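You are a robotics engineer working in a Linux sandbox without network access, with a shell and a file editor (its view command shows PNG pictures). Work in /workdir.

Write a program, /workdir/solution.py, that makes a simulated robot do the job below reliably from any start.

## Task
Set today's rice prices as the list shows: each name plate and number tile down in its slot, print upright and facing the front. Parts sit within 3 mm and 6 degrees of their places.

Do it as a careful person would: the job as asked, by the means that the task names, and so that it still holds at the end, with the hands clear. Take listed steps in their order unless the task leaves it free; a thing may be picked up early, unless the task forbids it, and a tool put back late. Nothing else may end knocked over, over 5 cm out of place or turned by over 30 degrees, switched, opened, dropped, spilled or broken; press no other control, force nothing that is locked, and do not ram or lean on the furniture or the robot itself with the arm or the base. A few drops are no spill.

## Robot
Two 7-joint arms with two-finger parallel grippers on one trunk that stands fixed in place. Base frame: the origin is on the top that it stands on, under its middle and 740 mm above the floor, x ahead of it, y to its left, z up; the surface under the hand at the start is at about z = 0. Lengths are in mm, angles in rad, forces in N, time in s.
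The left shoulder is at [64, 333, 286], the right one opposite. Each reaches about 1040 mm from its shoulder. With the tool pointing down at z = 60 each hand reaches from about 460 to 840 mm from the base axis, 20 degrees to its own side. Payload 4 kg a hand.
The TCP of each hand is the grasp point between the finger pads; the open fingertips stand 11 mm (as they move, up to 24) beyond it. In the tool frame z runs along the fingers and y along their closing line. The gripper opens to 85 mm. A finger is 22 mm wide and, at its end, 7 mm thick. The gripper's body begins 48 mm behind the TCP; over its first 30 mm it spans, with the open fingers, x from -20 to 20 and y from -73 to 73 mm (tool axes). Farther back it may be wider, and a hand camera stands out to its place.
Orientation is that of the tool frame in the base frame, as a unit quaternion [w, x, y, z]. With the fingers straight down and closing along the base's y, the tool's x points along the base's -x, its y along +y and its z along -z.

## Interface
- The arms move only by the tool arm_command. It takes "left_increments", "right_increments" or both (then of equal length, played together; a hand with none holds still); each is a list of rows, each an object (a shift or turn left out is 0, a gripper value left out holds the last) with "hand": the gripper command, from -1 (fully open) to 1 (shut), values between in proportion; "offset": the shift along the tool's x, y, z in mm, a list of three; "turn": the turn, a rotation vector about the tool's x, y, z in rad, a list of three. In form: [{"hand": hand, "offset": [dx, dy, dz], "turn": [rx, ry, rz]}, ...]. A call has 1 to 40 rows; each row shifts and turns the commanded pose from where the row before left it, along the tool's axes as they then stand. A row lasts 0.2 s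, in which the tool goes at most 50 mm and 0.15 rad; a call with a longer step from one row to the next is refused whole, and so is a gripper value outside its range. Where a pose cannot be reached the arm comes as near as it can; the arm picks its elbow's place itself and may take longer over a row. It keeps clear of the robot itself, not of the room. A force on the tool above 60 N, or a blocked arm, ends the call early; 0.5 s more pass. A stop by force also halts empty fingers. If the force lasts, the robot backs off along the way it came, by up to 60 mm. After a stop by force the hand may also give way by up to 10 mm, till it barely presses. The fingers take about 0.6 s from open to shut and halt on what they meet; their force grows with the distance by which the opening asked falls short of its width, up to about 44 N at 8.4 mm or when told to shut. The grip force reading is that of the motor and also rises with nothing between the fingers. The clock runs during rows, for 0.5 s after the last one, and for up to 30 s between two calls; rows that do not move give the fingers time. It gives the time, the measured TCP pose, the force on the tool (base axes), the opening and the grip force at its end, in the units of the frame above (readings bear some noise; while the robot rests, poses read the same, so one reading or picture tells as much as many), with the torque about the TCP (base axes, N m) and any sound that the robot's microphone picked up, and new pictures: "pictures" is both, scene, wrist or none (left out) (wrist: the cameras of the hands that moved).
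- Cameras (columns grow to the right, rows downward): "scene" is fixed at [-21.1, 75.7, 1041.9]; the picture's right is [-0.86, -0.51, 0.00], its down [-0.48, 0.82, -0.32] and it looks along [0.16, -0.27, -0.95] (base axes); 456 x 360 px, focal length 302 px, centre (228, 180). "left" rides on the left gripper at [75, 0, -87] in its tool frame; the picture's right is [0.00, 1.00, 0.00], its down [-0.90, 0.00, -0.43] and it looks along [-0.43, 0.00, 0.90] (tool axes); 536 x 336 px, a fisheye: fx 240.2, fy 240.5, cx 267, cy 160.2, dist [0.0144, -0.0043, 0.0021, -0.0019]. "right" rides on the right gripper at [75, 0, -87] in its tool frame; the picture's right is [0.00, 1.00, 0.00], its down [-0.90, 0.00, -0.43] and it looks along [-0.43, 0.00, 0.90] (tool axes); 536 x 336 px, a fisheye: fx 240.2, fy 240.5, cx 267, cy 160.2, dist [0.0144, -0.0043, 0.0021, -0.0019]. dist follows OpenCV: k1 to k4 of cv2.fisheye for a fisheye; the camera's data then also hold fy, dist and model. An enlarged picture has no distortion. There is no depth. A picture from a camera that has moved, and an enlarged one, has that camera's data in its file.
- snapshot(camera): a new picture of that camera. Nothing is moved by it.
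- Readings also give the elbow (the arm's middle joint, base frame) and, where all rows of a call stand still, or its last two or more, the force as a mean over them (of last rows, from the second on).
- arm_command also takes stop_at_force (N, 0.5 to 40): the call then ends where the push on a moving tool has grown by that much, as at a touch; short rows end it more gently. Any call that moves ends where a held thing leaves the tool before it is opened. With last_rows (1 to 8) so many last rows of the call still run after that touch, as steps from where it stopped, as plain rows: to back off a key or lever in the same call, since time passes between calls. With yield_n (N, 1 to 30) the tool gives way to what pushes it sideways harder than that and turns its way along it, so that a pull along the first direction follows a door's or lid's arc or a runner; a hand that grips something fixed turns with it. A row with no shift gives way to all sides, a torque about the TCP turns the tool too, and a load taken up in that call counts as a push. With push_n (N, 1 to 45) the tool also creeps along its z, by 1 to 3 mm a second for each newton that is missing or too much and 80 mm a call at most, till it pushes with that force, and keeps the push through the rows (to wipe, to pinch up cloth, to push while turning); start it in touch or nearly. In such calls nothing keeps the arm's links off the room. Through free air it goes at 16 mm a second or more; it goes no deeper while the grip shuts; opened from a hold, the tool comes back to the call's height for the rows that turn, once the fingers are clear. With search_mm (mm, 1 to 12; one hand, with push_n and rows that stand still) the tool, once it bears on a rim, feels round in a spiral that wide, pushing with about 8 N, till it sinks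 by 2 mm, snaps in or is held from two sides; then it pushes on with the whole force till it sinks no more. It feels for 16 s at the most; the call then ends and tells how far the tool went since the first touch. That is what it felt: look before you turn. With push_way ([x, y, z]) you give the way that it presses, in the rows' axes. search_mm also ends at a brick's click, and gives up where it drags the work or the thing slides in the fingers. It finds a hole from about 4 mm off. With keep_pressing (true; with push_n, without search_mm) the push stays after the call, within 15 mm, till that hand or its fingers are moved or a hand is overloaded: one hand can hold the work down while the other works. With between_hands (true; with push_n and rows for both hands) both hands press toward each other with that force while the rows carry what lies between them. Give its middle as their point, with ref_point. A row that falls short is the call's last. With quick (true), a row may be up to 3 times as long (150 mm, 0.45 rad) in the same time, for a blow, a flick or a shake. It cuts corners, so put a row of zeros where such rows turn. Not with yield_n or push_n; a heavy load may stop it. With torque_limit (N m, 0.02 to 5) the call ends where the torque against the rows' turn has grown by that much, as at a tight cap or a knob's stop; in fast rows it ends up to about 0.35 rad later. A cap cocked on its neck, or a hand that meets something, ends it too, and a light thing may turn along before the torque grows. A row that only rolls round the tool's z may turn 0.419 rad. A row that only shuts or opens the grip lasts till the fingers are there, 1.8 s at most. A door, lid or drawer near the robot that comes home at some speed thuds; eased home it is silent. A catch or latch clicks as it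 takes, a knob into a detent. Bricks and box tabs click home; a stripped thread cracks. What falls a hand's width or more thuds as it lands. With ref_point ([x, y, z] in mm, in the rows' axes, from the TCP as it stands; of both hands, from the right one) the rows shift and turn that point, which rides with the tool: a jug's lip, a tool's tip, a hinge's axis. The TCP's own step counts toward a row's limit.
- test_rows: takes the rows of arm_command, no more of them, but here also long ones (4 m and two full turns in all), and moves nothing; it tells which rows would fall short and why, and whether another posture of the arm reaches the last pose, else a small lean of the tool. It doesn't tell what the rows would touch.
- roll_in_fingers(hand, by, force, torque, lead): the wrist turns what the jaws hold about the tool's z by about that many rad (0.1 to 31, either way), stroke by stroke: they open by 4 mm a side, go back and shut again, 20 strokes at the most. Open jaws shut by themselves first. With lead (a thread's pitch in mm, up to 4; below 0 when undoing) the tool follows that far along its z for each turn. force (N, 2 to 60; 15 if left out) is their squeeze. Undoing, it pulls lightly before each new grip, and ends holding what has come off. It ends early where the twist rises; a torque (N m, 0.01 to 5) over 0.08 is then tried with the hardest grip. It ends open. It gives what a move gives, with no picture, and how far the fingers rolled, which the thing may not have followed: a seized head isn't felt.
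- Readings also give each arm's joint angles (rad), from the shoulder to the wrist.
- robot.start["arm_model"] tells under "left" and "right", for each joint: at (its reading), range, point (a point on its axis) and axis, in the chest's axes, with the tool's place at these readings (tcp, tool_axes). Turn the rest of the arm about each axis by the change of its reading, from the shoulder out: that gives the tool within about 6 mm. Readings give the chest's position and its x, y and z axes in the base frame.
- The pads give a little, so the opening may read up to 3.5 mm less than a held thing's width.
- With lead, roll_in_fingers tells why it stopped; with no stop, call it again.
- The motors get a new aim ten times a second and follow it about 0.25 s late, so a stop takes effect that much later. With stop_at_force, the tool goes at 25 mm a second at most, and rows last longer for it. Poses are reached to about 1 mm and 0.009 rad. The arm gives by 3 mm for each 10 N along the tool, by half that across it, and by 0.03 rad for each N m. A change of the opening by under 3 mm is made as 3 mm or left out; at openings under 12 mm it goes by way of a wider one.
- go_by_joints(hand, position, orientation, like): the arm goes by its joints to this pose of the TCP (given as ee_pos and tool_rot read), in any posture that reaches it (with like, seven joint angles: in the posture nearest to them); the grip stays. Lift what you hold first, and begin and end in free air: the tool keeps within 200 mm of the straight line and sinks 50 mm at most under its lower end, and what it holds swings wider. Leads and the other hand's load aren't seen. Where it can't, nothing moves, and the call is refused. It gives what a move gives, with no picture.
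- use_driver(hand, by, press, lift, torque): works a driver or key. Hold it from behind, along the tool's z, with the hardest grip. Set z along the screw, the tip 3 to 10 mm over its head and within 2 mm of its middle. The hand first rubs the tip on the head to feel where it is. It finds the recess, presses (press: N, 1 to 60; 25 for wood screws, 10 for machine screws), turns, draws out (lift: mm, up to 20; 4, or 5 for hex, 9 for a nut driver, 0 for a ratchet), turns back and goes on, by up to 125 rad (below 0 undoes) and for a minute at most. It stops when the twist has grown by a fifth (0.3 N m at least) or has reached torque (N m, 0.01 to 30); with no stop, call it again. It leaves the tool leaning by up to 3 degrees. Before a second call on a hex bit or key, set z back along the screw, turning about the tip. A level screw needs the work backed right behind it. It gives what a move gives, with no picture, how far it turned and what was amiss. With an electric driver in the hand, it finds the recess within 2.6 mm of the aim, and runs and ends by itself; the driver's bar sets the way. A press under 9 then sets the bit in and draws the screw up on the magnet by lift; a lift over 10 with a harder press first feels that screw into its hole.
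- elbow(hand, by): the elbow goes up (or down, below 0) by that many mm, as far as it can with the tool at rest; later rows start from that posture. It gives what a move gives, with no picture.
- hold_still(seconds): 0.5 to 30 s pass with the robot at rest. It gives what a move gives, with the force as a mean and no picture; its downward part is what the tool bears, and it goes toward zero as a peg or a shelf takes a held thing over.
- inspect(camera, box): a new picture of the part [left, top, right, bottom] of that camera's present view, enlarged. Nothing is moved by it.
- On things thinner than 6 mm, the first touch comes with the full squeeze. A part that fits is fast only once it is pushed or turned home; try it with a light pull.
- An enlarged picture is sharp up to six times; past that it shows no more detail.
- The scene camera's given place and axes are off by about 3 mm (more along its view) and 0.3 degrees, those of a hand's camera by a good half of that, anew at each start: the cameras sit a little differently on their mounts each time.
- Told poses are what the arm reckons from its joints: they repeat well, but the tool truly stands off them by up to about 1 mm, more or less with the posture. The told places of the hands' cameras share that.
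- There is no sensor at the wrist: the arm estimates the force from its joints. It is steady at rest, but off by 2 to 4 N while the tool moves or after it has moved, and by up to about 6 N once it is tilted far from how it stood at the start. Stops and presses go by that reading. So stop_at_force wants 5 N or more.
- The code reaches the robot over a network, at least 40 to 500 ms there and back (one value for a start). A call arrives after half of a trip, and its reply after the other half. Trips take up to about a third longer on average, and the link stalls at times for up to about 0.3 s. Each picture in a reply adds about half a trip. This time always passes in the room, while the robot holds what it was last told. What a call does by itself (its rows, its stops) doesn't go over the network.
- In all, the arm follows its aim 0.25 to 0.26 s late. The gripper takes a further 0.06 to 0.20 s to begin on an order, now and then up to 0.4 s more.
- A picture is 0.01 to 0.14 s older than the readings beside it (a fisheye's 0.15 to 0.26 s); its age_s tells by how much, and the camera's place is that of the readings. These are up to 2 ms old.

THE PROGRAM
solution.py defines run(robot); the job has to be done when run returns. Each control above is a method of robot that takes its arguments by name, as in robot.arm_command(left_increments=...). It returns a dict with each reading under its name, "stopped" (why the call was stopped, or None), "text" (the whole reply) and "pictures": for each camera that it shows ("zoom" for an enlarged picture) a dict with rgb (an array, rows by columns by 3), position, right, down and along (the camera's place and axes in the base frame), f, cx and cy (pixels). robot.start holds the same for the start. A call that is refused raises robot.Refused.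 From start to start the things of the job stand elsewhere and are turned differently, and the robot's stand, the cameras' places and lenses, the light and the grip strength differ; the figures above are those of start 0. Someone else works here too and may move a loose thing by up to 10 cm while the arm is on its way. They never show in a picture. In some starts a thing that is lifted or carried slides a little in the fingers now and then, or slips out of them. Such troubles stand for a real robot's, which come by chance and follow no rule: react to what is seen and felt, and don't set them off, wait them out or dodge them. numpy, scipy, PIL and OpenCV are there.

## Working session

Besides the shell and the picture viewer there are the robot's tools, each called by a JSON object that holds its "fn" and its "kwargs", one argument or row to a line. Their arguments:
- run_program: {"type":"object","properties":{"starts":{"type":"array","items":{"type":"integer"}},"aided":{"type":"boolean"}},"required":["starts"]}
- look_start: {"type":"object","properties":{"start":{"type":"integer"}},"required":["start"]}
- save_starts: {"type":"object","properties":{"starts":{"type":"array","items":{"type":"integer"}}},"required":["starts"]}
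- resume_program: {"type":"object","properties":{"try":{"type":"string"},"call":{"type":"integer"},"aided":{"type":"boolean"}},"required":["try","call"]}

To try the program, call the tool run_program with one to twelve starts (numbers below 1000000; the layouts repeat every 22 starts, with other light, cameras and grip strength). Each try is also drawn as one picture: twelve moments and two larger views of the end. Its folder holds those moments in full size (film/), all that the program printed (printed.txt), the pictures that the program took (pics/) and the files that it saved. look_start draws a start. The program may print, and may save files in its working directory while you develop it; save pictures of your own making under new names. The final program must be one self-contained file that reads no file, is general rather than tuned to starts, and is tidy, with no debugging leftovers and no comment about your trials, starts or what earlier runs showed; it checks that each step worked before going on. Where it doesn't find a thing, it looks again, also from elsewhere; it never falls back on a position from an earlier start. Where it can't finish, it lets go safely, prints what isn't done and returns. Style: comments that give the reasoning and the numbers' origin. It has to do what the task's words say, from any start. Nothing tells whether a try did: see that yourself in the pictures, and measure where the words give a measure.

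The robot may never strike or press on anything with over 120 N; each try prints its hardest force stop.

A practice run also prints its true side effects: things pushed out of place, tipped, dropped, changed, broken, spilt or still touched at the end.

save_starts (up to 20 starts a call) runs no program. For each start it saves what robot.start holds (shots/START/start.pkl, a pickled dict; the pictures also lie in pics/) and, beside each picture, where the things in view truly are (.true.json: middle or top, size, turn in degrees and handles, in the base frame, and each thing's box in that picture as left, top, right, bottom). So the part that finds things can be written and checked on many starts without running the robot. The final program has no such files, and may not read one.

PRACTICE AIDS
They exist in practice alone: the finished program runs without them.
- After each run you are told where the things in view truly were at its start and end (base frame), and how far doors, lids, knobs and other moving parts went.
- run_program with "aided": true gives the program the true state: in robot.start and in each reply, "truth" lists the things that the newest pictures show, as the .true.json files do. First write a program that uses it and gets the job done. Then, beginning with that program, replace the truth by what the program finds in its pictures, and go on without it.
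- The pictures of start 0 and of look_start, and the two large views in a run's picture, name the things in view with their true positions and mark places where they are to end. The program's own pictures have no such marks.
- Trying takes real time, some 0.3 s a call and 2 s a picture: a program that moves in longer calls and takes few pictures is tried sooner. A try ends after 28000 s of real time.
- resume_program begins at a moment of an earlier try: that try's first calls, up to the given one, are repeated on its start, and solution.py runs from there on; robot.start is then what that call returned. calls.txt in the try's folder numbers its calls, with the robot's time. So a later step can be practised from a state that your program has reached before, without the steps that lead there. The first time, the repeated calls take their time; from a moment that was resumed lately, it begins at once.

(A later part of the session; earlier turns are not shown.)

View /workdir/view/a.png

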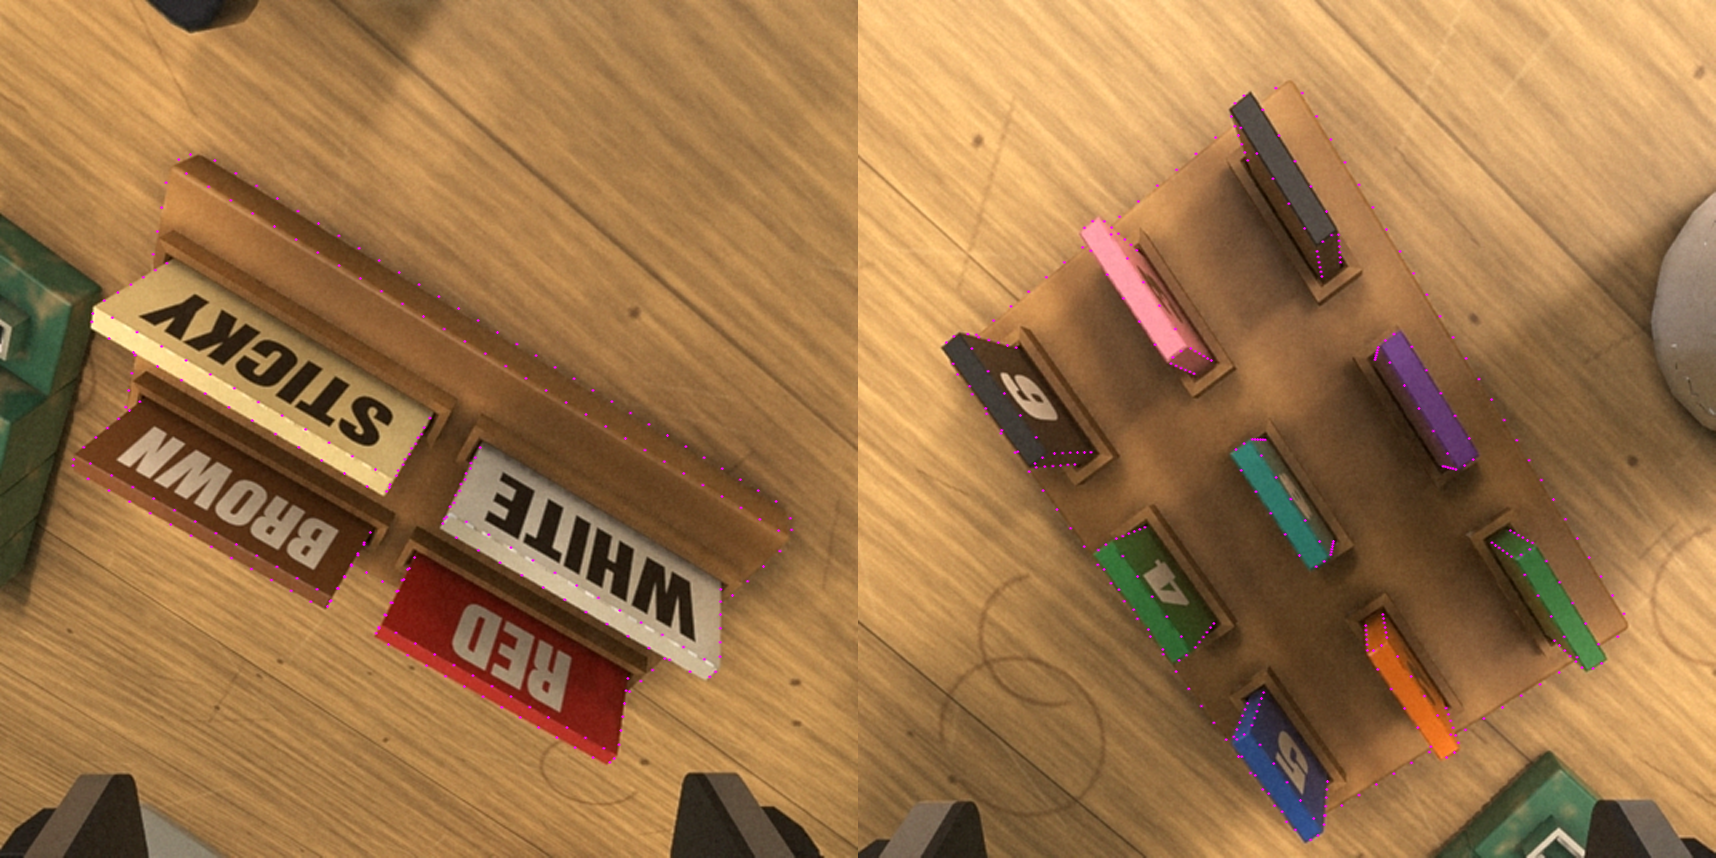

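{"fn": "run_program", "kwargs": {
  "starts": [0,1,2,3],
  "aided": true
}}

```text
start 0: the program ran to its end; ended at 466 s after 276 calls; force stops 0; side effects: none; picture: runs/006_start0/film.png
truly, at the start (base frame, mm): red rice plate middle [191.0, 189.0, 48.0], turned -80.0 degrees; white rice plate middle [135.0, 179.0, 48.0], turned -80.0 degrees; brown rice plate middle [212.0, 71.0, 48.0], turned -80.0 degrees; sticky rice plate middle [157.0, 61.0, 48.0], turned -80.0 degrees; number five tile middle [284.0, -346.0, 48.0], turned -101.0 degrees; number two tile middle [234.0, -337.0, 48.0], turned -101.0 degrees; number four tile middle [185.0, -327.0, 48.0], turned -101.0 degrees; number four tile middle [271.0, -415.0, 48.0], turned -101.0 degrees; number eight tile middle [221.0, -406.0, 48.0], turned -101.0 degrees; number seven tile middle [172.0, -396.0, 48.0], turned -101.0 degrees; number six tile middle [257.0, -484.0, 48.0], turned -101.0 degrees; number six tile middle [159.0, -465.0, 48.0], turned -101.0 degrees; rice price list middle [589.0, -213.0, 173.0], turned -84.0 degrees; number three tile middle [208.0, -474.0, 48.0], turned -101.0 degrees; digit holder middle [221.0, -406.0, 15.0], turned -101.0 degrees; salt carton middle [577.0, -697.0, 45.0], turned -86.0 degrees
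truly, at the end (base frame, mm): red rice plate middle [373.0, -78.0, 122.0], turned -87.0 degrees; white rice plate middle [328.0, -80.0, 98.0], turned -87.0 degrees; brown rice plate middle [282.0, -83.0, 74.0], turned -87.0 degrees; sticky rice plate middle [236.0, -84.0, 50.0], turned -87.0 degrees; number five tile middle [332.0, -172.0, 98.0], turned -87.0 degrees; number two tile middle [243.0, -231.0, 50.0], turned -87.0 degrees; number four tile middle [335.0, -227.0, 98.0], turned -87.0 degrees; number four tile middle [289.0, -229.0, 74.0], turned -87.0 degrees; number eight tile middle [220.0, -410.0, 46.0], turned -102.0 degrees; number seven tile middle [240.0, -178.0, 50.0], turned -87.0 degrees; number six tile middle [286.0, -175.0, 74.0], turned -87.0 degrees; number six tile middle [378.0, -170.0, 122.0], turned -87.0 degrees; number three tile middle [208.0, -475.0, 48.0], turned -101.0 degrees; digit holder middle [221.0, -405.0, 15.0], turned -101.0 degrees; rice price list middle [589.0, -213.0, 173.0], turned -84.0 degrees
truly, parts that move: right clip turns from 0 (shut) to 100 (open) degrees: -0 at the start, -0 to -0 on the way, -0 at the end
.7 f [0.4, -2.1, 0.5] 
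[406s p58] lifted w 6.8 g 43.9 f [0.5, -1.2, 0.4] true-exp [ 0.8  -0.05  0.9 ] tilt 0 yaw -0.6 red rice plate
[410s p59] measure ('board', 9) support 0.52 like 0.77 moved 1.5 at [ 308.24 -137.24   -0.3   -86.91]
[410s p60] arrived w 6.8 g 43.4 f [-0.3, -0.7, -1.0] true-exp [-0.05 -0.95  1.  ] tilt 0 yaw -0.3 red rice plate
[416s p60] inserted: None off [ 0.4 -0.1 -0.8] force [-0.4, 0.7, 1.3]
[419s p61] PLACED red rice plate off [ 0.93 -0.9   0.21] tilt 0 yaw -0.1
[419s p61] --- ('tile', 2) -> ('board', 10) left cost 3.0 tilt 25 side 1.0
[434s p61] posture off [-0.   -0.   -0.02  0.    0.03 -0.01 -0.02]
[435s p62] measure ('tile', 2) support 0.54 like 0.71 moved 0.5 at [ 220.93 -406.07   -0.26 -100.72] true [221.0, -405.0] -101.0
[440s p62] gripped w 6.8 g 43.2 f [-0.2, 1.0, -1.4] 
[442s p63] lifted w 6.8 g 43.1 f [-0.3, 1.1, -1.2] true-exp [-0.21  0.13  1.52] tilt 0 yaw -0.2 number six tile
[447s p64] measure ('board', 10) support 0.71 like 0.62 moved 1.2 at [ 307.68 -138.35   -0.41  -86.94]
[447s p65] arrived w 6.8 g 43.7 f [0.3, -0.3, -1.2] true-exp [-0.72 -0.65  0.72] tilt 0 yaw 0.0 number six tile
[453s p65] inserted: None off [-0.1 -0.2 -0.8] force [0.7, 1.6, 0.8]
[456s p66] PLACED number six tile off [-0.99 -0.22  0.23] tilt 0 yaw -0.1
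[456s p66] --- ('tile', 4) -> ('board', 11) left cost 1.3 tilt 15 side 1.0
[460s p66] posture off [-0.   -0.   -0.    0.01 -0.   -0.01 -0.  ]
[461s p67] measure ('tile', 4) support 0.51 like 0.70 moved 1.0 at [ 221.08 -406.     -1.23 -100.77] true [221.0, -405.0] -101.0
[465s p67] gripped w 6.8 g 43.1 f [0.1, 1.0, 1.2] 
   reply arm_command stopped in row 6 (left hand): the held thing left the tool; the commanded pose is now the measured one ['stopped in row 6 (left hand): the held thing left the tool; the commanded pose is now the measured one']
Traceback (most recent call last):
  File "solution.py", line 1164, in run
    try: job.work()
         ~~~~~~~~^^
  File "solution.py", line 1122, in work
    self.transfer(piece, ("board", slot))
    ~~~~~~~~~~~~~^^^^^^^^^^^^^^^^^^^^^^^^
  File "solution.py", line 1089, in transfer
    self.reach(hand, raised(foot @ grip, LIFT), speed=100)
    ~~~~~~~~~~^^^^^^^^^^^^^^^^^^^^^^^^^^^^^^^^^^^^^^^^^^^^
  File "solution.py", line 737, in reach
    raise Trouble(f"the {hand} hand was stopped: {stopped}")
<run_path>.Trouble: the left hand was stopped: stopped in row 6 (left hand): the held thing left the tool; the commanded pose is now the measured one
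cpu 34

start 1: the program ran to its end; ended at 35 s after 19 calls; force stops 0; side effects: none; picture: runs/006_start1/film.png
truly, at the start (base frame, mm): red rice plate middle [228.0, 151.0, 48.0], turned -78.0 degrees; white rice plate middle [173.0, 140.0, 48.0], turned -78.0 degrees; brown rice plate middle [253.0, 34.0, 48.0], turned -78.0 degrees; sticky rice plate middle [198.0, 22.0, 48.0], turned -78.0 degrees; number five tile middle [480.0, -429.0, 48.0], turned -88.0 degrees; number two tile middle [430.0, -430.0, 48.0], turned -88.0 degrees; number four tile middle [381.0, -432.0, 48.0], turned -88.0 degrees; number four tile middle [483.0, -499.0, 48.0], turned -88.0 degrees; number eight tile middle [433.0, -500.0, 48.0], turned -88.0 degrees; number seven tile middle [383.0, -502.0, 48.0], turned -88.0 degrees; number six tile middle [485.0, -569.0, 48.0], turned -88.0 degrees; number six tile middle [385.0, -572.0, 48.0], turned -88.0 degrees; rice price list middle [638.0, -238.0, 173.0], turned -87.0 degrees; right clip middle [595.0, 36.0, 53.0], turned to -0.0 degrees (shut 0.0, open 100.0); box lid middle [602.0, 134.0, 67.0], turned -94.0 degrees; number three tile middle [435.0, -570.0, 48.0], turned -88.0 degrees
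truly, at the end (base frame, mm): red rice plate middle [228.0, 151.0, 48.0], turned -78.0 degrees; white rice plate middle [173.0, 140.0, 48.0], turned -78.0 degrees; brown rice plate middle [253.0, 34.0, 48.0], turned -78.0 degrees; sticky rice plate middle [198.0, 22.0, 48.0], turned -78.0 degrees; number five tile middle [480.0, -429.0, 48.0], turned -88.0 degrees; number two tile middle [430.0, -430.0, 48.0], turned -88.0 degrees; number four tile middle [381.0, -432.0, 48.0], turned -88.0 degrees; number four tile middle [483.0, -499.0, 48.0], turned -88.0 degrees; number eight tile middle [433.0, -500.0, 48.0], turned -88.0 degrees; number seven tile middle [383.0, -502.0, 48.0], turned -88.0 degrees; number six tile middle [485.0, -569.0, 48.0], turned -88.0 degrees; number six tile middle [385.0, -572.0, 48.0], turned -88.0 degrees; number three tile middle [435.0, -570.0, 48.0], turned -88.0 degrees; flour carton middle [524.0, 366.0, 45.0], turned -87.0 degrees
truly, parts that move: right clip turns from 0 (shut) to 100 (open) degrees: -0 at the start, -0 to -0 on the way, -0 at the end
[4s p2] overview list 0.64 at [ 640.45 -236.45   -0.11  -87.43]
[4s p2] overview board 0.59 at [ 323.64 -223.29    0.01  -86.05]
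[4s p2] overview tile 0.62 at [ 432.98 -501.59   -0.11  -88.2 ] true [433.0, -500.0] -88.0
[4s p2] overview plate 0.58 at [212.26  86.44   0.07 -77.87] true [213.0, 87.0] -78.0
[16s p3] calib left support 0.88 at [ 321.4  -219.3     5.44  -85.95]
[21s p4] calib left support 0.90 at [ 323.91 -220.31    5.5   -85.94]
[25s p5] calib left support 0.89 at [ 323.9  -219.67    5.58  -85.96]
[25s p5] mount left [ 0.77 -1.14  4.85] [ 0. -0. -0.] at [ 323.1  -219.99    0.35  -85.96]
   reply go_by_joints stopped (left hand): the arm was blocked (hand on something outside); the commanded pose is now the measured one ['stops so far: 1', 'stopped (left hand): the arm was blocked (hand on something outside); the commanded pose is now the measured one']
[32s p5] the left arm was stopped on its way: stopped (left hand): the arm was blocked (hand on something outside); the commanded pose is now the measured one
   reply go_by_joints stopped (left hand): the arm was blocked (hand on something outside); the commanded pose is now the measured one ['the left forearm leant on something, up to 23 N', 'stops so far: 2', 'stopped (left hand): the arm was blocked (hand on something outside); the commanded pose is now the measured one']
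[34s p5] the left arm was stopped on its way: stopped (left hand): the arm was blocked (hand on something outside); the commanded pose is now the measured one
   reply go_by_joints stopped (left hand): the arm was blocked (hand on something outside); the commanded pose is now the measured one ['the left forearm leant on something, up to 56 N', 'hardest press of base, trunk or arm so far: 46 N', 'stops so far: 3', 'stopped (left hand): the arm was blocked (hand on something outside); the commanded pose is now the measured one']
[35s p5] the left arm was stopped on its way: stopped (left hand): the arm was blocked (hand on something outside); the commanded pose is now the measured one
Traceback (most recent call last):
  File "solution.py", line 1164, in run
    try: job.work()
         ~~~~~~~~^^
  File "solution.py", line 1113, in work
    self.calibrate(hand)
    ~~~~~~~~~~~~~~^^^^^^
  File "solution.py", line 964, in calibrate
    raise Trouble(f"the {hand} camera does not make out the board")
<run_path>.Trouble: the right camera does not make out the board
cpu 6

start 2: the program ran to its end; ended at 491 s after 262 calls; force stops 0; side effects: none; picture: runs/006_start2/film.png
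truly, at the start (base frame, mm): red rice plate middle [387.0, 629.0, 48.0], turned -97.0 degrees; white rice plate middle [331.0, 636.0, 48.0], turned -97.0 degrees; brown rice plate middle [371.0, 510.0, 48.0], turned -97.0 degrees; sticky rice plate middle [316.0, 517.0, 48.0], turned -97.0 degrees; number five tile middle [223.0, 91.0, 48.0], turned -82.0 degrees; number two tile middle [174.0, 84.0, 48.0], turned -82.0 degrees; number four tile middle [124.0, 77.0, 48.0], turned -82.0 degrees; number four tile middle [233.0, 22.0, 48.0], turned -82.0 degrees; number eight tile middle [184.0, 15.0, 48.0], turned -82.0 degrees; number seven tile middle [135.0, 7.0, 48.0], turned -82.0 degrees; number six tile middle [244.0, -47.0, 48.0], turned -82.0 degrees; number six tile middle [145.0, -62.0, 48.0], turned -82.0 degrees; rice price list middle [522.0, 166.0, 173.0], turned -93.0 degrees; plate holder middle [351.0, 573.0, 15.0], turned -97.0 degrees; number three tile middle [194.0, -55.0, 48.0], turned -82.0 degrees; right clip middle [591.0, 481.0, 53.0], turned to -0.0 degrees (shut 0.0, open 100.0)
truly, at the end (base frame, mm): red rice plate middle [353.0, 324.0, 122.0], turned -96.0 degrees; white rice plate middle [308.0, 330.0, 98.0], turned -96.0 degrees; brown rice plate middle [262.0, 334.0, 74.0], turned -96.0 degrees; sticky rice plate middle [216.0, 338.0, 50.0], turned -96.0 degrees; number five tile middle [298.0, 237.0, 98.0], turned -96.0 degrees; number two tile middle [201.0, 193.0, 50.0], turned -96.0 degrees; number four tile middle [292.0, 184.0, 98.0], turned -96.0 degrees; number four tile middle [246.0, 188.0, 74.0], turned -96.0 degrees; number eight tile middle [184.0, 15.0, 48.0], turned -82.0 degrees; number seven tile middle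 [206.0, 247.0, 50.0], turned -96.0 degrees; number six tile middle [252.0, 241.0, 74.0], turned -96.0 degrees; number six tile middle [302.0, -73.0, 4.0], turned -83.0 degrees; rice price list middle [522.0, 166.0, 173.0], turned -93.0 degrees; digit holder middle [184.0, 15.0, 15.0], turned -82.0 degrees; number three tile middle [194.0, -55.0, 48.0], turned -82.0 degrees; right clip middle [591.0, 481.0, 53.0], turned to -0.0 degrees (shut 0.0, open 100.0)
truly, parts that move: right clip turns from 0 (shut) to 100 (open) degrees: -0 at the start, -0 to -0 on the way, -0 at the end
p57] measure ('plate', 2) support 0.60 like 0.45 moved 3.4 at [350.9  570.33  -1.93 -97.47] true [351.0, 573.0] -97.0
[457s p57] gripped w 7.3 g 21.0 f [-1.3, 0.3, 1.0] 
[458s p58] lifted w 6.8 g 21.1 f [-0.5, -1.8, 2.3] true-exp [-3.52 -0.4   1.17] tilt 0 yaw 0.3 red rice plate
[462s p59] measure ('board', 9) support 0.64 like 0.79 moved 0.6 at [279.23 275.3   -0.19 -96.05]
[462s p60] arrived w 6.8 g 21.2 f [0.2, 0.0, 3.6] true-exp [-4.2  -0.58 -3.1 ] tilt 2 yaw 0.2 red rice plate
   reply arm_command stopped in row 4 (left hand): the force on the tool changed by as much as was asked; the commanded pose now lies on the row's line, as far along as the tool got ["stopped in row 4 (left hand): the force on the tool changed by as much as was asked; the commanded pose now lies on the row's line, as far along as the tool got"]
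[469s p60] inserted: stopped in row 4 (left hand): the force on the tool changed by as much as was asked; the commanded pose now lies on the row's line, as far along as the tool got off [4.2 0.3 8.5] force [0.4, -2.6, 3.9]
[471s p61] PLACED red rice plate off [ 0.47 -0.5   0.11] tilt 0 yaw 0.1
[471s p61] --- ('tile', 2) -> ('board', 10) left cost 1.5 tilt 0 side 1.0
[480s p61] posture off [-0.04  0.   -0.05 -0.    0.02  0.   -0.02]
[482s p62] measure ('tile', 2) support 0.55 like 0.64 moved 1.9 at [184.28  14.49  -1.37 -81.63] true [184.0, 15.0] -82.0
[485s p62] gripped w 7.3 g 20.8 f [0.4, 0.1, 2.7] 
[487s p63] lifted w 6.8 g 20.6 f [1.4, -1.1, 2.5] true-exp [-0.27 -0.03  1.6 ] tilt 1 yaw -0.3 number six tile
   reply go_by_joints stopped (left hand): the held thing left the tool; the commanded pose is now the measured one ['heard: thud', 'stopped (left hand): the held thing left the tool; the commanded pose is now the measured one']
Traceback (most recent call last):
  File "solution.py", line 1164, in run
    try: job.work()
         ~~~~~~~~^^
  File "solution.py", line 1122, in work
    self.transfer(piece, ("board", slot))
    ~~~~~~~~~~~~~^^^^^^^^^^^^^^^^^^^^^^^^
  File "solution.py", line 1095, in transfer
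    self.travel(hand, put, load)
    ~~~~~~~~~~~^^^^^^^^^^^^^^^^^
  File "solution.py", line 872, in travel
    self.swing(hand, node)
    ~~~~~~~~~~^^^^^^^^^^^^
  File "solution.py", line 763, in swing
    raise Trouble(f"the {hand} arm was stopped on its way: {stopped}")
<run_path>.Trouble: the left arm was stopped on its way: stopped (left hand): the held thing left the tool; the commanded pose is now the measured one
cpu 42

start 3: the program ran to its end; ended at 35 s after 20 calls; force stops 0; side effects: none; picture: runs/006_start3/film.png
truly, at the start (base frame, mm): red rice plate middle [246.0, 131.0, 48.0], turned -83.0 degrees; white rice plate middle [191.0, 124.0, 48.0], turned -83.0 degrees; brown rice plate middle [262.0, 12.0, 48.0], turned -83.0 degrees; sticky rice plate middle [206.0, 5.0, 48.0], turned -83.0 degrees; number five tile middle [299.0, -418.0, 48.0], turned -73.0 degrees; number two tile middle [251.0, -432.0, 48.0], turned -73.0 degrees; number four tile middle [203.0, -446.0, 48.0], turned -73.0 degrees; number four tile middle [319.0, -485.0, 48.0], turned -73.0 degrees; number eight tile middle [271.0, -499.0, 48.0], turned -73.0 degrees; number seven tile middle [223.0, -513.0, 48.0], turned -73.0 degrees; number six tile middle [339.0, -552.0, 48.0], turned -73.0 degrees; number six tile middle [243.0, -580.0, 48.0], turned -73.0 degrees; number three tile middle [291.0, -566.0, 48.0], turned -73.0 degrees; right clip middle [537.0, 23.0, 53.0], turned to -0.0 degrees (shut 0.0, open 100.0); salt carton middle [515.0, -788.0, 45.0], turned -87.0 degrees; box lid middle [548.0, 121.0, 67.0], turned -96.0 degrees
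truly, at the end (base frame, mm): red rice plate middle [246.0, 131.0, 48.0], turned -83.0 degrees; white rice plate middle [191.0, 124.0, 48.0], turned -83.0 degrees; brown rice plate middle [262.0, 12.0, 48.0], turned -83.0 degrees; sticky rice plate middle [206.0, 5.0, 48.0], turned -83.0 degrees; number five tile middle [299.0, -418.0, 48.0], turned -73.0 degrees; number two tile middle [251.0, -432.0, 48.0], turned -73.0 degrees; number four tile middle [203.0, -446.0, 48.0], turned -73.0 degrees; number four tile middle [319.0, -485.0, 48.0], turned -73.0 degrees; number eight tile middle [271.0, -499.0, 48.0], turned -73.0 degrees; number seven tile middle [223.0, -513.0, 48.0], turned -73.0 degrees; number six tile middle [339.0, -552.0, 48.0], turned -73.0 degrees; number six tile middle [243.0, -580.0, 48.0], turned -73.0 degrees; number three tile middle [291.0, -566.0, 48.0], turned -73.0 degrees; digit holder middle [271.0, -499.0, 15.0], turned -73.0 degrees
truly, parts that move: right clip turns from 0 (shut) to 100 (open) degrees: -0 at the start, -0 to -0 on the way, -0 at the end
 -88.29]
[3s p2] overview tile 0.57 at [ 270.76 -501.49   -0.44  -73.31] true [271.0, -499.0] -73.0
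[3s p2] overview plate 0.53 at [228.75  63.78  -0.11 -82.69] true [226.0, 68.0] -83.0
[14s p3] calib left support 0.87 at [ 254.62 -227.69   -1.26  -88.27]
[18s p4] calib left support 0.90 at [ 257.99 -225.83   -2.13  -88.16]
[24s p5] calib left support 0.89 at [ 258.05 -222.3    -2.11  -88.15]
[24s p5] mount left [ 1.2  -1.61 -2.14] [0. 0. 0.] at [ 255.25 -223.96   -0.22  -88.17]
   reply go_by_joints stopped (left hand): the arm was blocked (forearm on something outside); the commanded pose is now the measured one ['the left forearm leant on something, up to 61 N', 'hardest press of base, trunk or arm so far: 57 N', 'stops so far: 1', 'stopped (left hand): the arm was blocked (forearm on something outside); the commanded pose is now the measured one']
[32s p5] the left arm was stopped on its way: stopped (left hand): the arm was blocked (forearm on something outside); the commanded pose is now the measured one
   reply go_by_joints stopped (left hand): the arm was blocked (forearm on something outside); the commanded pose is now the measured one ['the left forearm leant on something, up to 67 N', 'hardest press of base, trunk or arm so far: 62 N', 'stops so far: 2', 'stopped (left hand): the arm was blocked (forearm on something outside); the commanded pose is now the measured one']
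[34s p5] the left arm was stopped on its way: stopped (left hand): the arm was blocked (forearm on something outside); the commanded pose is now the measured one
   reply go_by_joints stopped (left hand): the arm was blocked (forearm on something outside); the commanded pose is now the measured one ['the left forearm leant on something, up to 67 N', 'hardest press of base, trunk or arm so far: 64 N', 'stops so far: 3', 'stopped (left hand): the arm was blocked (forearm on something outside); the commanded pose is now the measured one']
[35s p5] the left arm was stopped on its way: stopped (left hand): the arm was blocked (forearm on something outside); the commanded pose is now the measured one
Traceback (most recent call last):
  File "solution.py", line 1164, in run
    try: job.work()
         ~~~~~~~~^^
  File "solution.py", line 1113, in work
    self.calibrate(hand)
    ~~~~~~~~~~~~~~^^^^^^
  File "solution.py", line 964, in calibrate
    raise Trouble(f"the {hand} camera does not make out the board")
<run_path>.Trouble: the right camera does not make out the board
cpu 7
```

```bash
cd /workdir && ls && wc -l src/*.py && cat src/a_geom.py src/b_arm.py
```

```text
__pycache__
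base.py
boardfit.pkl
boards.pkl
build.sh
cam.py
dev.py
mont.py
pics
runs
sheet.py
shots
solution.py
src
start0
t1.py
t10.py
t11.py
t2.py
t3.py
t4.py
t5.py
t6.py
t7.py
t8.py
t9.py
view
  120 src/a_geom.py
  183 src/b_arm.py
  105 src/c_pic.py
  266 src/d_fit.py
  110 src/e_robot.py
  340 src/f_job.py
   42 src/z_dev.py
 1166 total
"""Set the rice prices: read the list, then move each plate and tile from its holder to its slot.

Lengths are in mm and angles in rad. A pose is a 4x4 matrix in the base frame. Board, holders,
list and pieces all have x to the right as seen from their front, y to their back and z up.
"""
import itertools

import cv2
import numpy as np
from scipy.ndimage import gaussian_filter1d
from scipy.optimize import least_squares, linear_sum_assignment
from scipy.spatial.transform import Rotation

HANDS = ("left", "right")
UP = np.array([0.0, 0.0, 1.0])

# ---------------------------------------------------------------------------- sizes of the things
# All were measured in enlarged pictures of the hand cameras.
THICK, HEIGHT = 7.0, 56.0            # of every plate and tile
WIDTH = {"plate": 100.0, "tile": 40.0}
SOCKET, SEAT = 12.0, 10.0            # depth of the sockets on the board and on the holders
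RIM_END, RIM_SIDE = 4.65, 4.45       # a socket's outside stands this far off its piece
LOW_STEP, STEP_RISE, STEP_RUN, BOARD_WIDTH = 22.0, 24.0, 46.0, 248.0
COLUMNS = (("plate", -56.5), ("tile", 36.5), ("tile", 90.5))
HOLDER_TOP = 20.0
HOLDERS = {"plate": {"size": (242.0, 110.0), "x": (-60.0, 60.0), "y": (-28.0, 28.0)},
           "tile": {"size": (210.0, 144.0), "x": (-70.0, 0.0, 70.0), "y": (-50.0, 0.0, 50.0)}}
CLUTTER_TOP = 95.0                   # the cartons, 90 high, are the tallest things that are not modelled


class Trouble(Exception):
    """A step did not work; the text says what was seen or felt."""


# ---------------------------------------------------------------------------- poses and boxes
def pose(at=(0, 0, 0), turn=(0, 0, 0)):
    """The pose with this place and this rotation vector."""
    result = np.eye(4)
    result[:3, :3] = Rotation.from_rotvec(np.array(turn, float)).as_matrix()
    result[:3, 3] = at
    return result


def pose_of_axes(at, x, y, z):
    result = np.eye(4)
    result[:3] = np.column_stack([x, y, z, at])
    return result


def flat_pose(x, y, yaw):
    return pose((x, y, 0), (0, 0, yaw))


def yaw_of(frame):
    return np.arctan2(frame[1, 0], frame[0, 0])


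def raised(frame, by):
    return pose((0, 0, by)) @ frame


def inverse(frame):
    return np.linalg.inv(frame)


def apply(frame, points):
    return np.asarray(points, float) @ frame[:3, :3].T + frame[:3, 3]


def turn_of(frame):
    return Rotation.from_matrix(frame[:3, :3]).as_rotvec()


def gap(one, other):
    """The distance and the angle between two poses."""
    step = inverse(one) @ other
    return np.linalg.norm(step[:3, 3]), np.linalg.norm(turn_of(step))


def unit(vectors):
    return vectors / np.maximum(np.linalg.norm(vectors, axis=-1, keepdims=True), 1e-9)


def grid(*axes):
    return np.array(list(itertools.product(*axes)), float)


def block(foot, size):
    """A box, as (pose of its middle, half sizes), that stands on the pose foot."""
    return foot @ pose((0, 0, size[2] / 2)), np.array(size, float) / 2


def piece_box(foot, kind):
    return block(foot, (WIDTH[kind], THICK, HEIGHT))


def socket_box(foot, kind, depth=SOCKET):
    return block(foot, (WIDTH[kind] + 2 * RIM_END, THICK + 2 * RIM_SIDE, depth))


def placed(frame, boxes):
    return [(frame @ middle, half) for middle, half in boxes]


def box_distance(points, box):
    """How far each point lies outside the box."""
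    beyond = np.abs(apply(inverse(box[0]), points)) - box[1]
    return np.linalg.norm(np.maximum(beyond, 0), axis=-1) + np.minimum(beyond.max(-1), 0)


# The slots, from the low step up and from left to right, as (kind, pose of the piece's foot).
SLOTS = [(kind, pose((x, (step - 1.5) * STEP_RUN, LOW_STEP + step * STEP_RISE)))
         for step in range(4) for kind, x in COLUMNS]
STEP_BOXES = [block(pose((0, (step - 1.5) * STEP_RUN, 0)), (BOARD_WIDTH, STEP_RUN, LOW_STEP + step * STEP_RISE))
              for step in range(4)]
RIM_BOXES = [socket_box(foot, kind) for kind, foot in SLOTS]
SEATS = {kind: [pose((x, y, HOLDER_TOP)) for y in holder["y"] for x in holder["x"]]
         for kind, holder in HOLDERS.items()}


# ---------------------------------------------------------------------------- the arms
def turn_about(axis, angles):
    """One rotation matrix for each angle (Rodrigues' formula)."""
    cross = np.cross(np.eye(3), axis)
    angles = angles[:, None, None]
    return np.eye(3) + np.sin(angles) * cross + (1 - np.cos(angles)) * (cross @ cross)


# Balls (x, y, z, radius) in the tool frame that cover wrist, both cameras, palm and knuckles.
HAND_BALLS = np.array([(0, 0, -255, 48), (0, 0, -205, 46), (0, 0, -160, 46), (0, 0, -112, 44),
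                       (52, 22, -165, 30), (52, -22, -165, 30), (84, 0, -103, 28), (50, 0, -112, 22),
                       (0, 48, -70, 19), (0, -48, -70, 19), (0, 0, -70, 26)], float)
FINGER_BALLS = np.array([(0, 24, -32, 24), (0, -24, -32, 24), (0, 0, 4, 26)], float)
# The trunk's mast leans back from the base's origin and carries a head.
MAST_BALLS = np.array([(0, 0, 30, 50), (40, 0, 105, 40), (-40, 0, 105, 45), (-120, -15, 820, 115)]
                      + [(-160 * t, 0, 120 + 590 * t, 30) for t in np.linspace(0, 1, 15)], float)


class Arm:
    """Kinematics from robot.start["arm_model"]. With all joints at zero the arm stands straight
    up, and its axes are z, y, z, y, z, y, z: a shoulder, an elbow and a wrist."""

    def __init__(self, name, start):
        model = start["arm_model"][name]
        self.name = name
        self.low, self.high = np.array(model["range"]).T
        chain = pose_of_axes(start["chest position"], *start["chest axes"])
        axes, points = [], []
        for axis, point, reading in zip(unit(np.array(model["axis"])), np.array(model["point"]), model["at"]):
            axes.append(chain[:3, :3] @ axis)
            points.append(apply(chain, point))
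            chain = chain @ pose(point, -reading * axis) @ pose(-point)
        self.axes, self.points = np.array(axes), np.array(points)
        self.tool = chain @ pose_of_axes(model["tcp"], *model["tool_axes"])
        self.signs = np.sign(self.axes.sum(1))
        self.shoulder, elbow, wrist = self.points[[1, 3, 5]]
        self.upper, self.fore = elbow[2] - self.shoulder[2], wrist[2] - elbow[2]
        self.hand_length = self.tool[2, 3] - wrist[2]
        # The links are about 46 thick, and their housings bulge at the joints.
        self.column = np.array([(*self.points[0, :2], z, 47 + 13 * ramp(z, 160, 280)) for z in range(30, 290, 25)])
        self.links = [(2, self.shoulder + UP * self.upper * t, r) for t, r in
                      ((0.2, 56), (0.36, 50), (0.52, 48), (0.68, 52), (0.84, 60), (1, 66))]
        self.links += [(4, elbow + UP * self.fore * t, r) for t, r in
                       ((0.22, 60), (0.42, 50), (0.62, 48), (0.82, 52), (1, 58))]

    def chain(self, joints):
        """For each posture the motion of each link from the zero posture, and the tool's pose."""
        moved = np.tile(np.eye(4), (len(joints), 1, 1))
        motions = [moved]
        for axis, point, angles in zip(self.axes, self.points, joints.T):
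            step = np.tile(np.eye(4), (len(joints), 1, 1))
            step[:, :3, :3] = turn_about(axis, angles)
            step[:, :3, 3] = point - step[:, :3, :3] @ point
            moved = moved @ step
            motions.append(moved)
        return motions, moved @ self.tool

    def tool_at(self, joints):
        return self.chain(np.array([joints], float))[1][0]

    def balls(self, joints, tool_balls):
        """The middles (postures, balls, 3) and the radii of the balls that cover the moving links."""
        motions, tools = self.chain(joints)
        links = [motions[link][:, :3, :3] @ point + motions[link][:, :3, 3] for link, point, _ in self.links]
        hand = tool_balls[:, :3] @ tools[:, :3, :3].transpose(0, 2, 1) + tools[:, None, :3, 3]
        radii = np.r_[[radius for _, _, radius in self.links], tool_balls[:, 3]]
        return np.concatenate([np.stack(links, 1), hand], 1), radii

    def follow(self, joints, target, rounds=8):
        """Bring each posture to the target by the least joint motion; tells which got there."""
        joints = joints.copy()
        for _ in range(rounds):
            motions, tools = self.chain(joints)
            axes = np.stack([m[:, :3, :3] @ a for m, a in zip(motions, self.axes)], 1)
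            points = np.stack([m[:, :3, :3] @ p + m[:, :3, 3] for m, p in zip(motions, self.points)], 1)
            # A lever of 300 makes shifts and turns weigh alike.
            jacobian = np.concatenate([np.cross(axes, tools[:, None, :3, 3] - points) / 300, axes], 2)
            turn = Rotation.from_matrix(target[:3, :3] @ tools[:, :3, :3].transpose(0, 2, 1)).as_rotvec()
            error = np.c_[(target[:3, 3] - tools[:, :3, 3]) / 300, turn]
            normal = jacobian.transpose(0, 2, 1) @ jacobian + 1e-4 * np.eye(6)
            joints += np.clip((jacobian @ np.linalg.solve(normal, error[..., None]))[..., 0], -0.3, 0.3)
        return joints, np.linalg.norm(error, axis=1) < 2e-3

    def postures(self, target):
        """Postures that reach the target with the elbow up or to a side and the wrist either way.
        The closed form leaves out the few mm by which the axes miss each other; follow mends that."""
        reach = target[:3, 3] - self.hand_length * target[:3, 2] - self.shoulder
        bend = (reach @ reach - self.upper ** 2 - self.fore ** 2) / (2 * self.upper * self.fore)
        if not np.cos(self.high[3]) < bend < 1:
            return np.zeros((0, 7))
        q4 = np.arccos(bend)
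        q3 = np.linspace(-1.65, 1.65, 23)
        q3 = q3[np.abs(self.fore * np.sin(q4) * np.sin(q3)) < np.hypot(*reach[:2])]
        ahead, aside = self.fore * np.sin(q4) * np.array([np.cos(q3), np.sin(q3)])
        out = np.sqrt(reach[0] ** 2 + reach[1] ** 2 - aside ** 2)
        q2 = np.arctan2(out, reach[2]) - np.arctan2(ahead, self.upper + self.fore * bend)
        q1 = np.arctan2(reach[1], reach[0]) - np.arctan2(aside, out)
        joints = np.column_stack([q1, q2, q3, q4 + 0 * q3, 0 * q3, 0 * q3, 0 * q3])
        rest = self.chain(joints * self.signs)[0][4][:, :3, :3].transpose(0, 2, 1) \
            @ target[:3, :3] @ self.tool[:3, :3].T
        joints[:, 4] = np.arctan2(rest[:, 1, 2], rest[:, 0, 2])
        joints[:, 5] = np.arccos(np.clip(rest[:, 2, 2], -1, 1))
        joints[:, 6] = np.arctan2(rest[:, 2, 1], -rest[:, 2, 0])
        flipped = joints * (1, 1, 1, 1, 1, -1, 1) + (0, 0, 0, 0, np.pi, 0, np.pi)
        joints, there = self.follow(np.r_[joints, flipped] * self.signs, target)
        joints = (joints[there] + np.pi) % (2 * np.pi) - np.pi
        return joints[self.margin(joints) > 0.03]

    def margin(self, joints):
        return np.minimum(joints - self.low, self.high - joints).min(-1)

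    def strain(self, joints):
        """A cost that grows near a joint's end, a straight elbow or wrist, and with a low elbow."""
        near_end = np.maximum(0.35 - np.minimum(joints - self.low, self.high - joints), 0) / 0.35
        straight = np.maximum(0.6 - joints[:, 3], 0) / 0.6 + 0.5 * np.maximum(0.3 - np.abs(joints[:, 5]), 0) / 0.3
        return 4 * (near_end ** 2).sum(1) + 4 * straight ** 2 + 0.5 * joints[:, 2] ** 2


class Room:
    """What one arm has to keep clear of: boxes, the table's clutter, the mast and the other arm."""

    def __init__(self, arm, boxes, other_balls, wall):
        self.arm, self.boxes, self.wall = arm, boxes, wall
        self.fixed = np.r_[MAST_BALLS, other_balls]

    def clearance(self, joints, load=None):
        """The least free distance for each posture. With load (balls, maybe none) the fingers count
        too, as they must on the way; at a slot they come close by design."""
        tool_balls = HAND_BALLS if load is None else np.r_[HAND_BALLS, FINGER_BALLS, load]
        middles, radii = self.arm.balls(joints, tool_balls)
        links = len(self.arm.links)

        def between(some, others, other_radii):
            apart = np.linalg.norm(middles[:, some, None] - others[..., None, :, :], axis=-1)
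            return (apart - other_radii - radii[some, None]).min((1, 2))

        # Only the hand, which works between the pieces, may go below the clutter's top.
        floor = np.full(len(radii), CLUTTER_TOP)
        if load is None:
            floor[links + 2:] = 0
        free = [(middles[..., 2] - radii - floor).min(1), (self.wall - middles[..., 0] - radii).min(1),
                between(slice(None), self.fixed[:, :3], self.fixed[:, 3]),
                between(slice(links - 2, None), self.arm.column[:, :3], self.arm.column[:, 3]),
                between(slice(links, None), middles[:, :5], radii[:5])]
        free += [(box_distance(middles, box) - radii).min(1) for box in self.boxes]
        return np.min(free, axis=0)

    def open_way(self, one, other, load, least):
        joints = np.linspace(one, other, int(np.abs(other - one).max() / 0.04) + 2)
        return self.clearance(joints, load).min() >= least

    def way(self, begin, end, load):
        """Postures from begin to end between which the joints can go straight (RRT-connect)."""
        least = min(20.0, self.clearance(np.array([begin, end]), load).min() - 3)
        if self.open_way(begin, end, load, least):
            return [begin, end]
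        chance = np.random.default_rng(0)
        low = np.maximum(np.minimum(begin, end) - 0.8, self.arm.low + 0.08)
        high = np.minimum(np.maximum(begin, end) + 0.8, self.arm.high - 0.08)
        trees = [[[begin]], [[end]]]     # each node is kept as the whole way from its root

        def nearest(tree, joints):
            return min(tree, key=lambda way: np.abs(way[-1] - joints).sum())

        for attempt in range(1500):
            grown, other = trees[attempt % 2], trees[1 - attempt % 2]
            aim = chance.uniform(low, high)
            way = nearest(grown, aim)
            node = way[-1] + (aim - way[-1]) * min(1, 0.6 / np.abs(aim - way[-1]).max())
            if not self.open_way(way[-1], node, load, least):
                continue
            grown.append(way + [node])
            rest = nearest(other, node)
            if self.open_way(node, rest[-1], load, least):
                whole = (grown[-1] + rest[::-1])[::1 if attempt % 2 == 0 else -1]
                short = [0]
                while short[-1] < len(whole) - 1:
                    short.append(next((k for k in range(len(whole) - 1, short[-1] + 1, -1)
                                       if self.open_way(whole[short[-1]], whole[k], load, least)), short[-1] + 1))
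                return [whole[k] for k in short]
        raise Trouble(f"the {self.arm.name} arm finds no free way")
```

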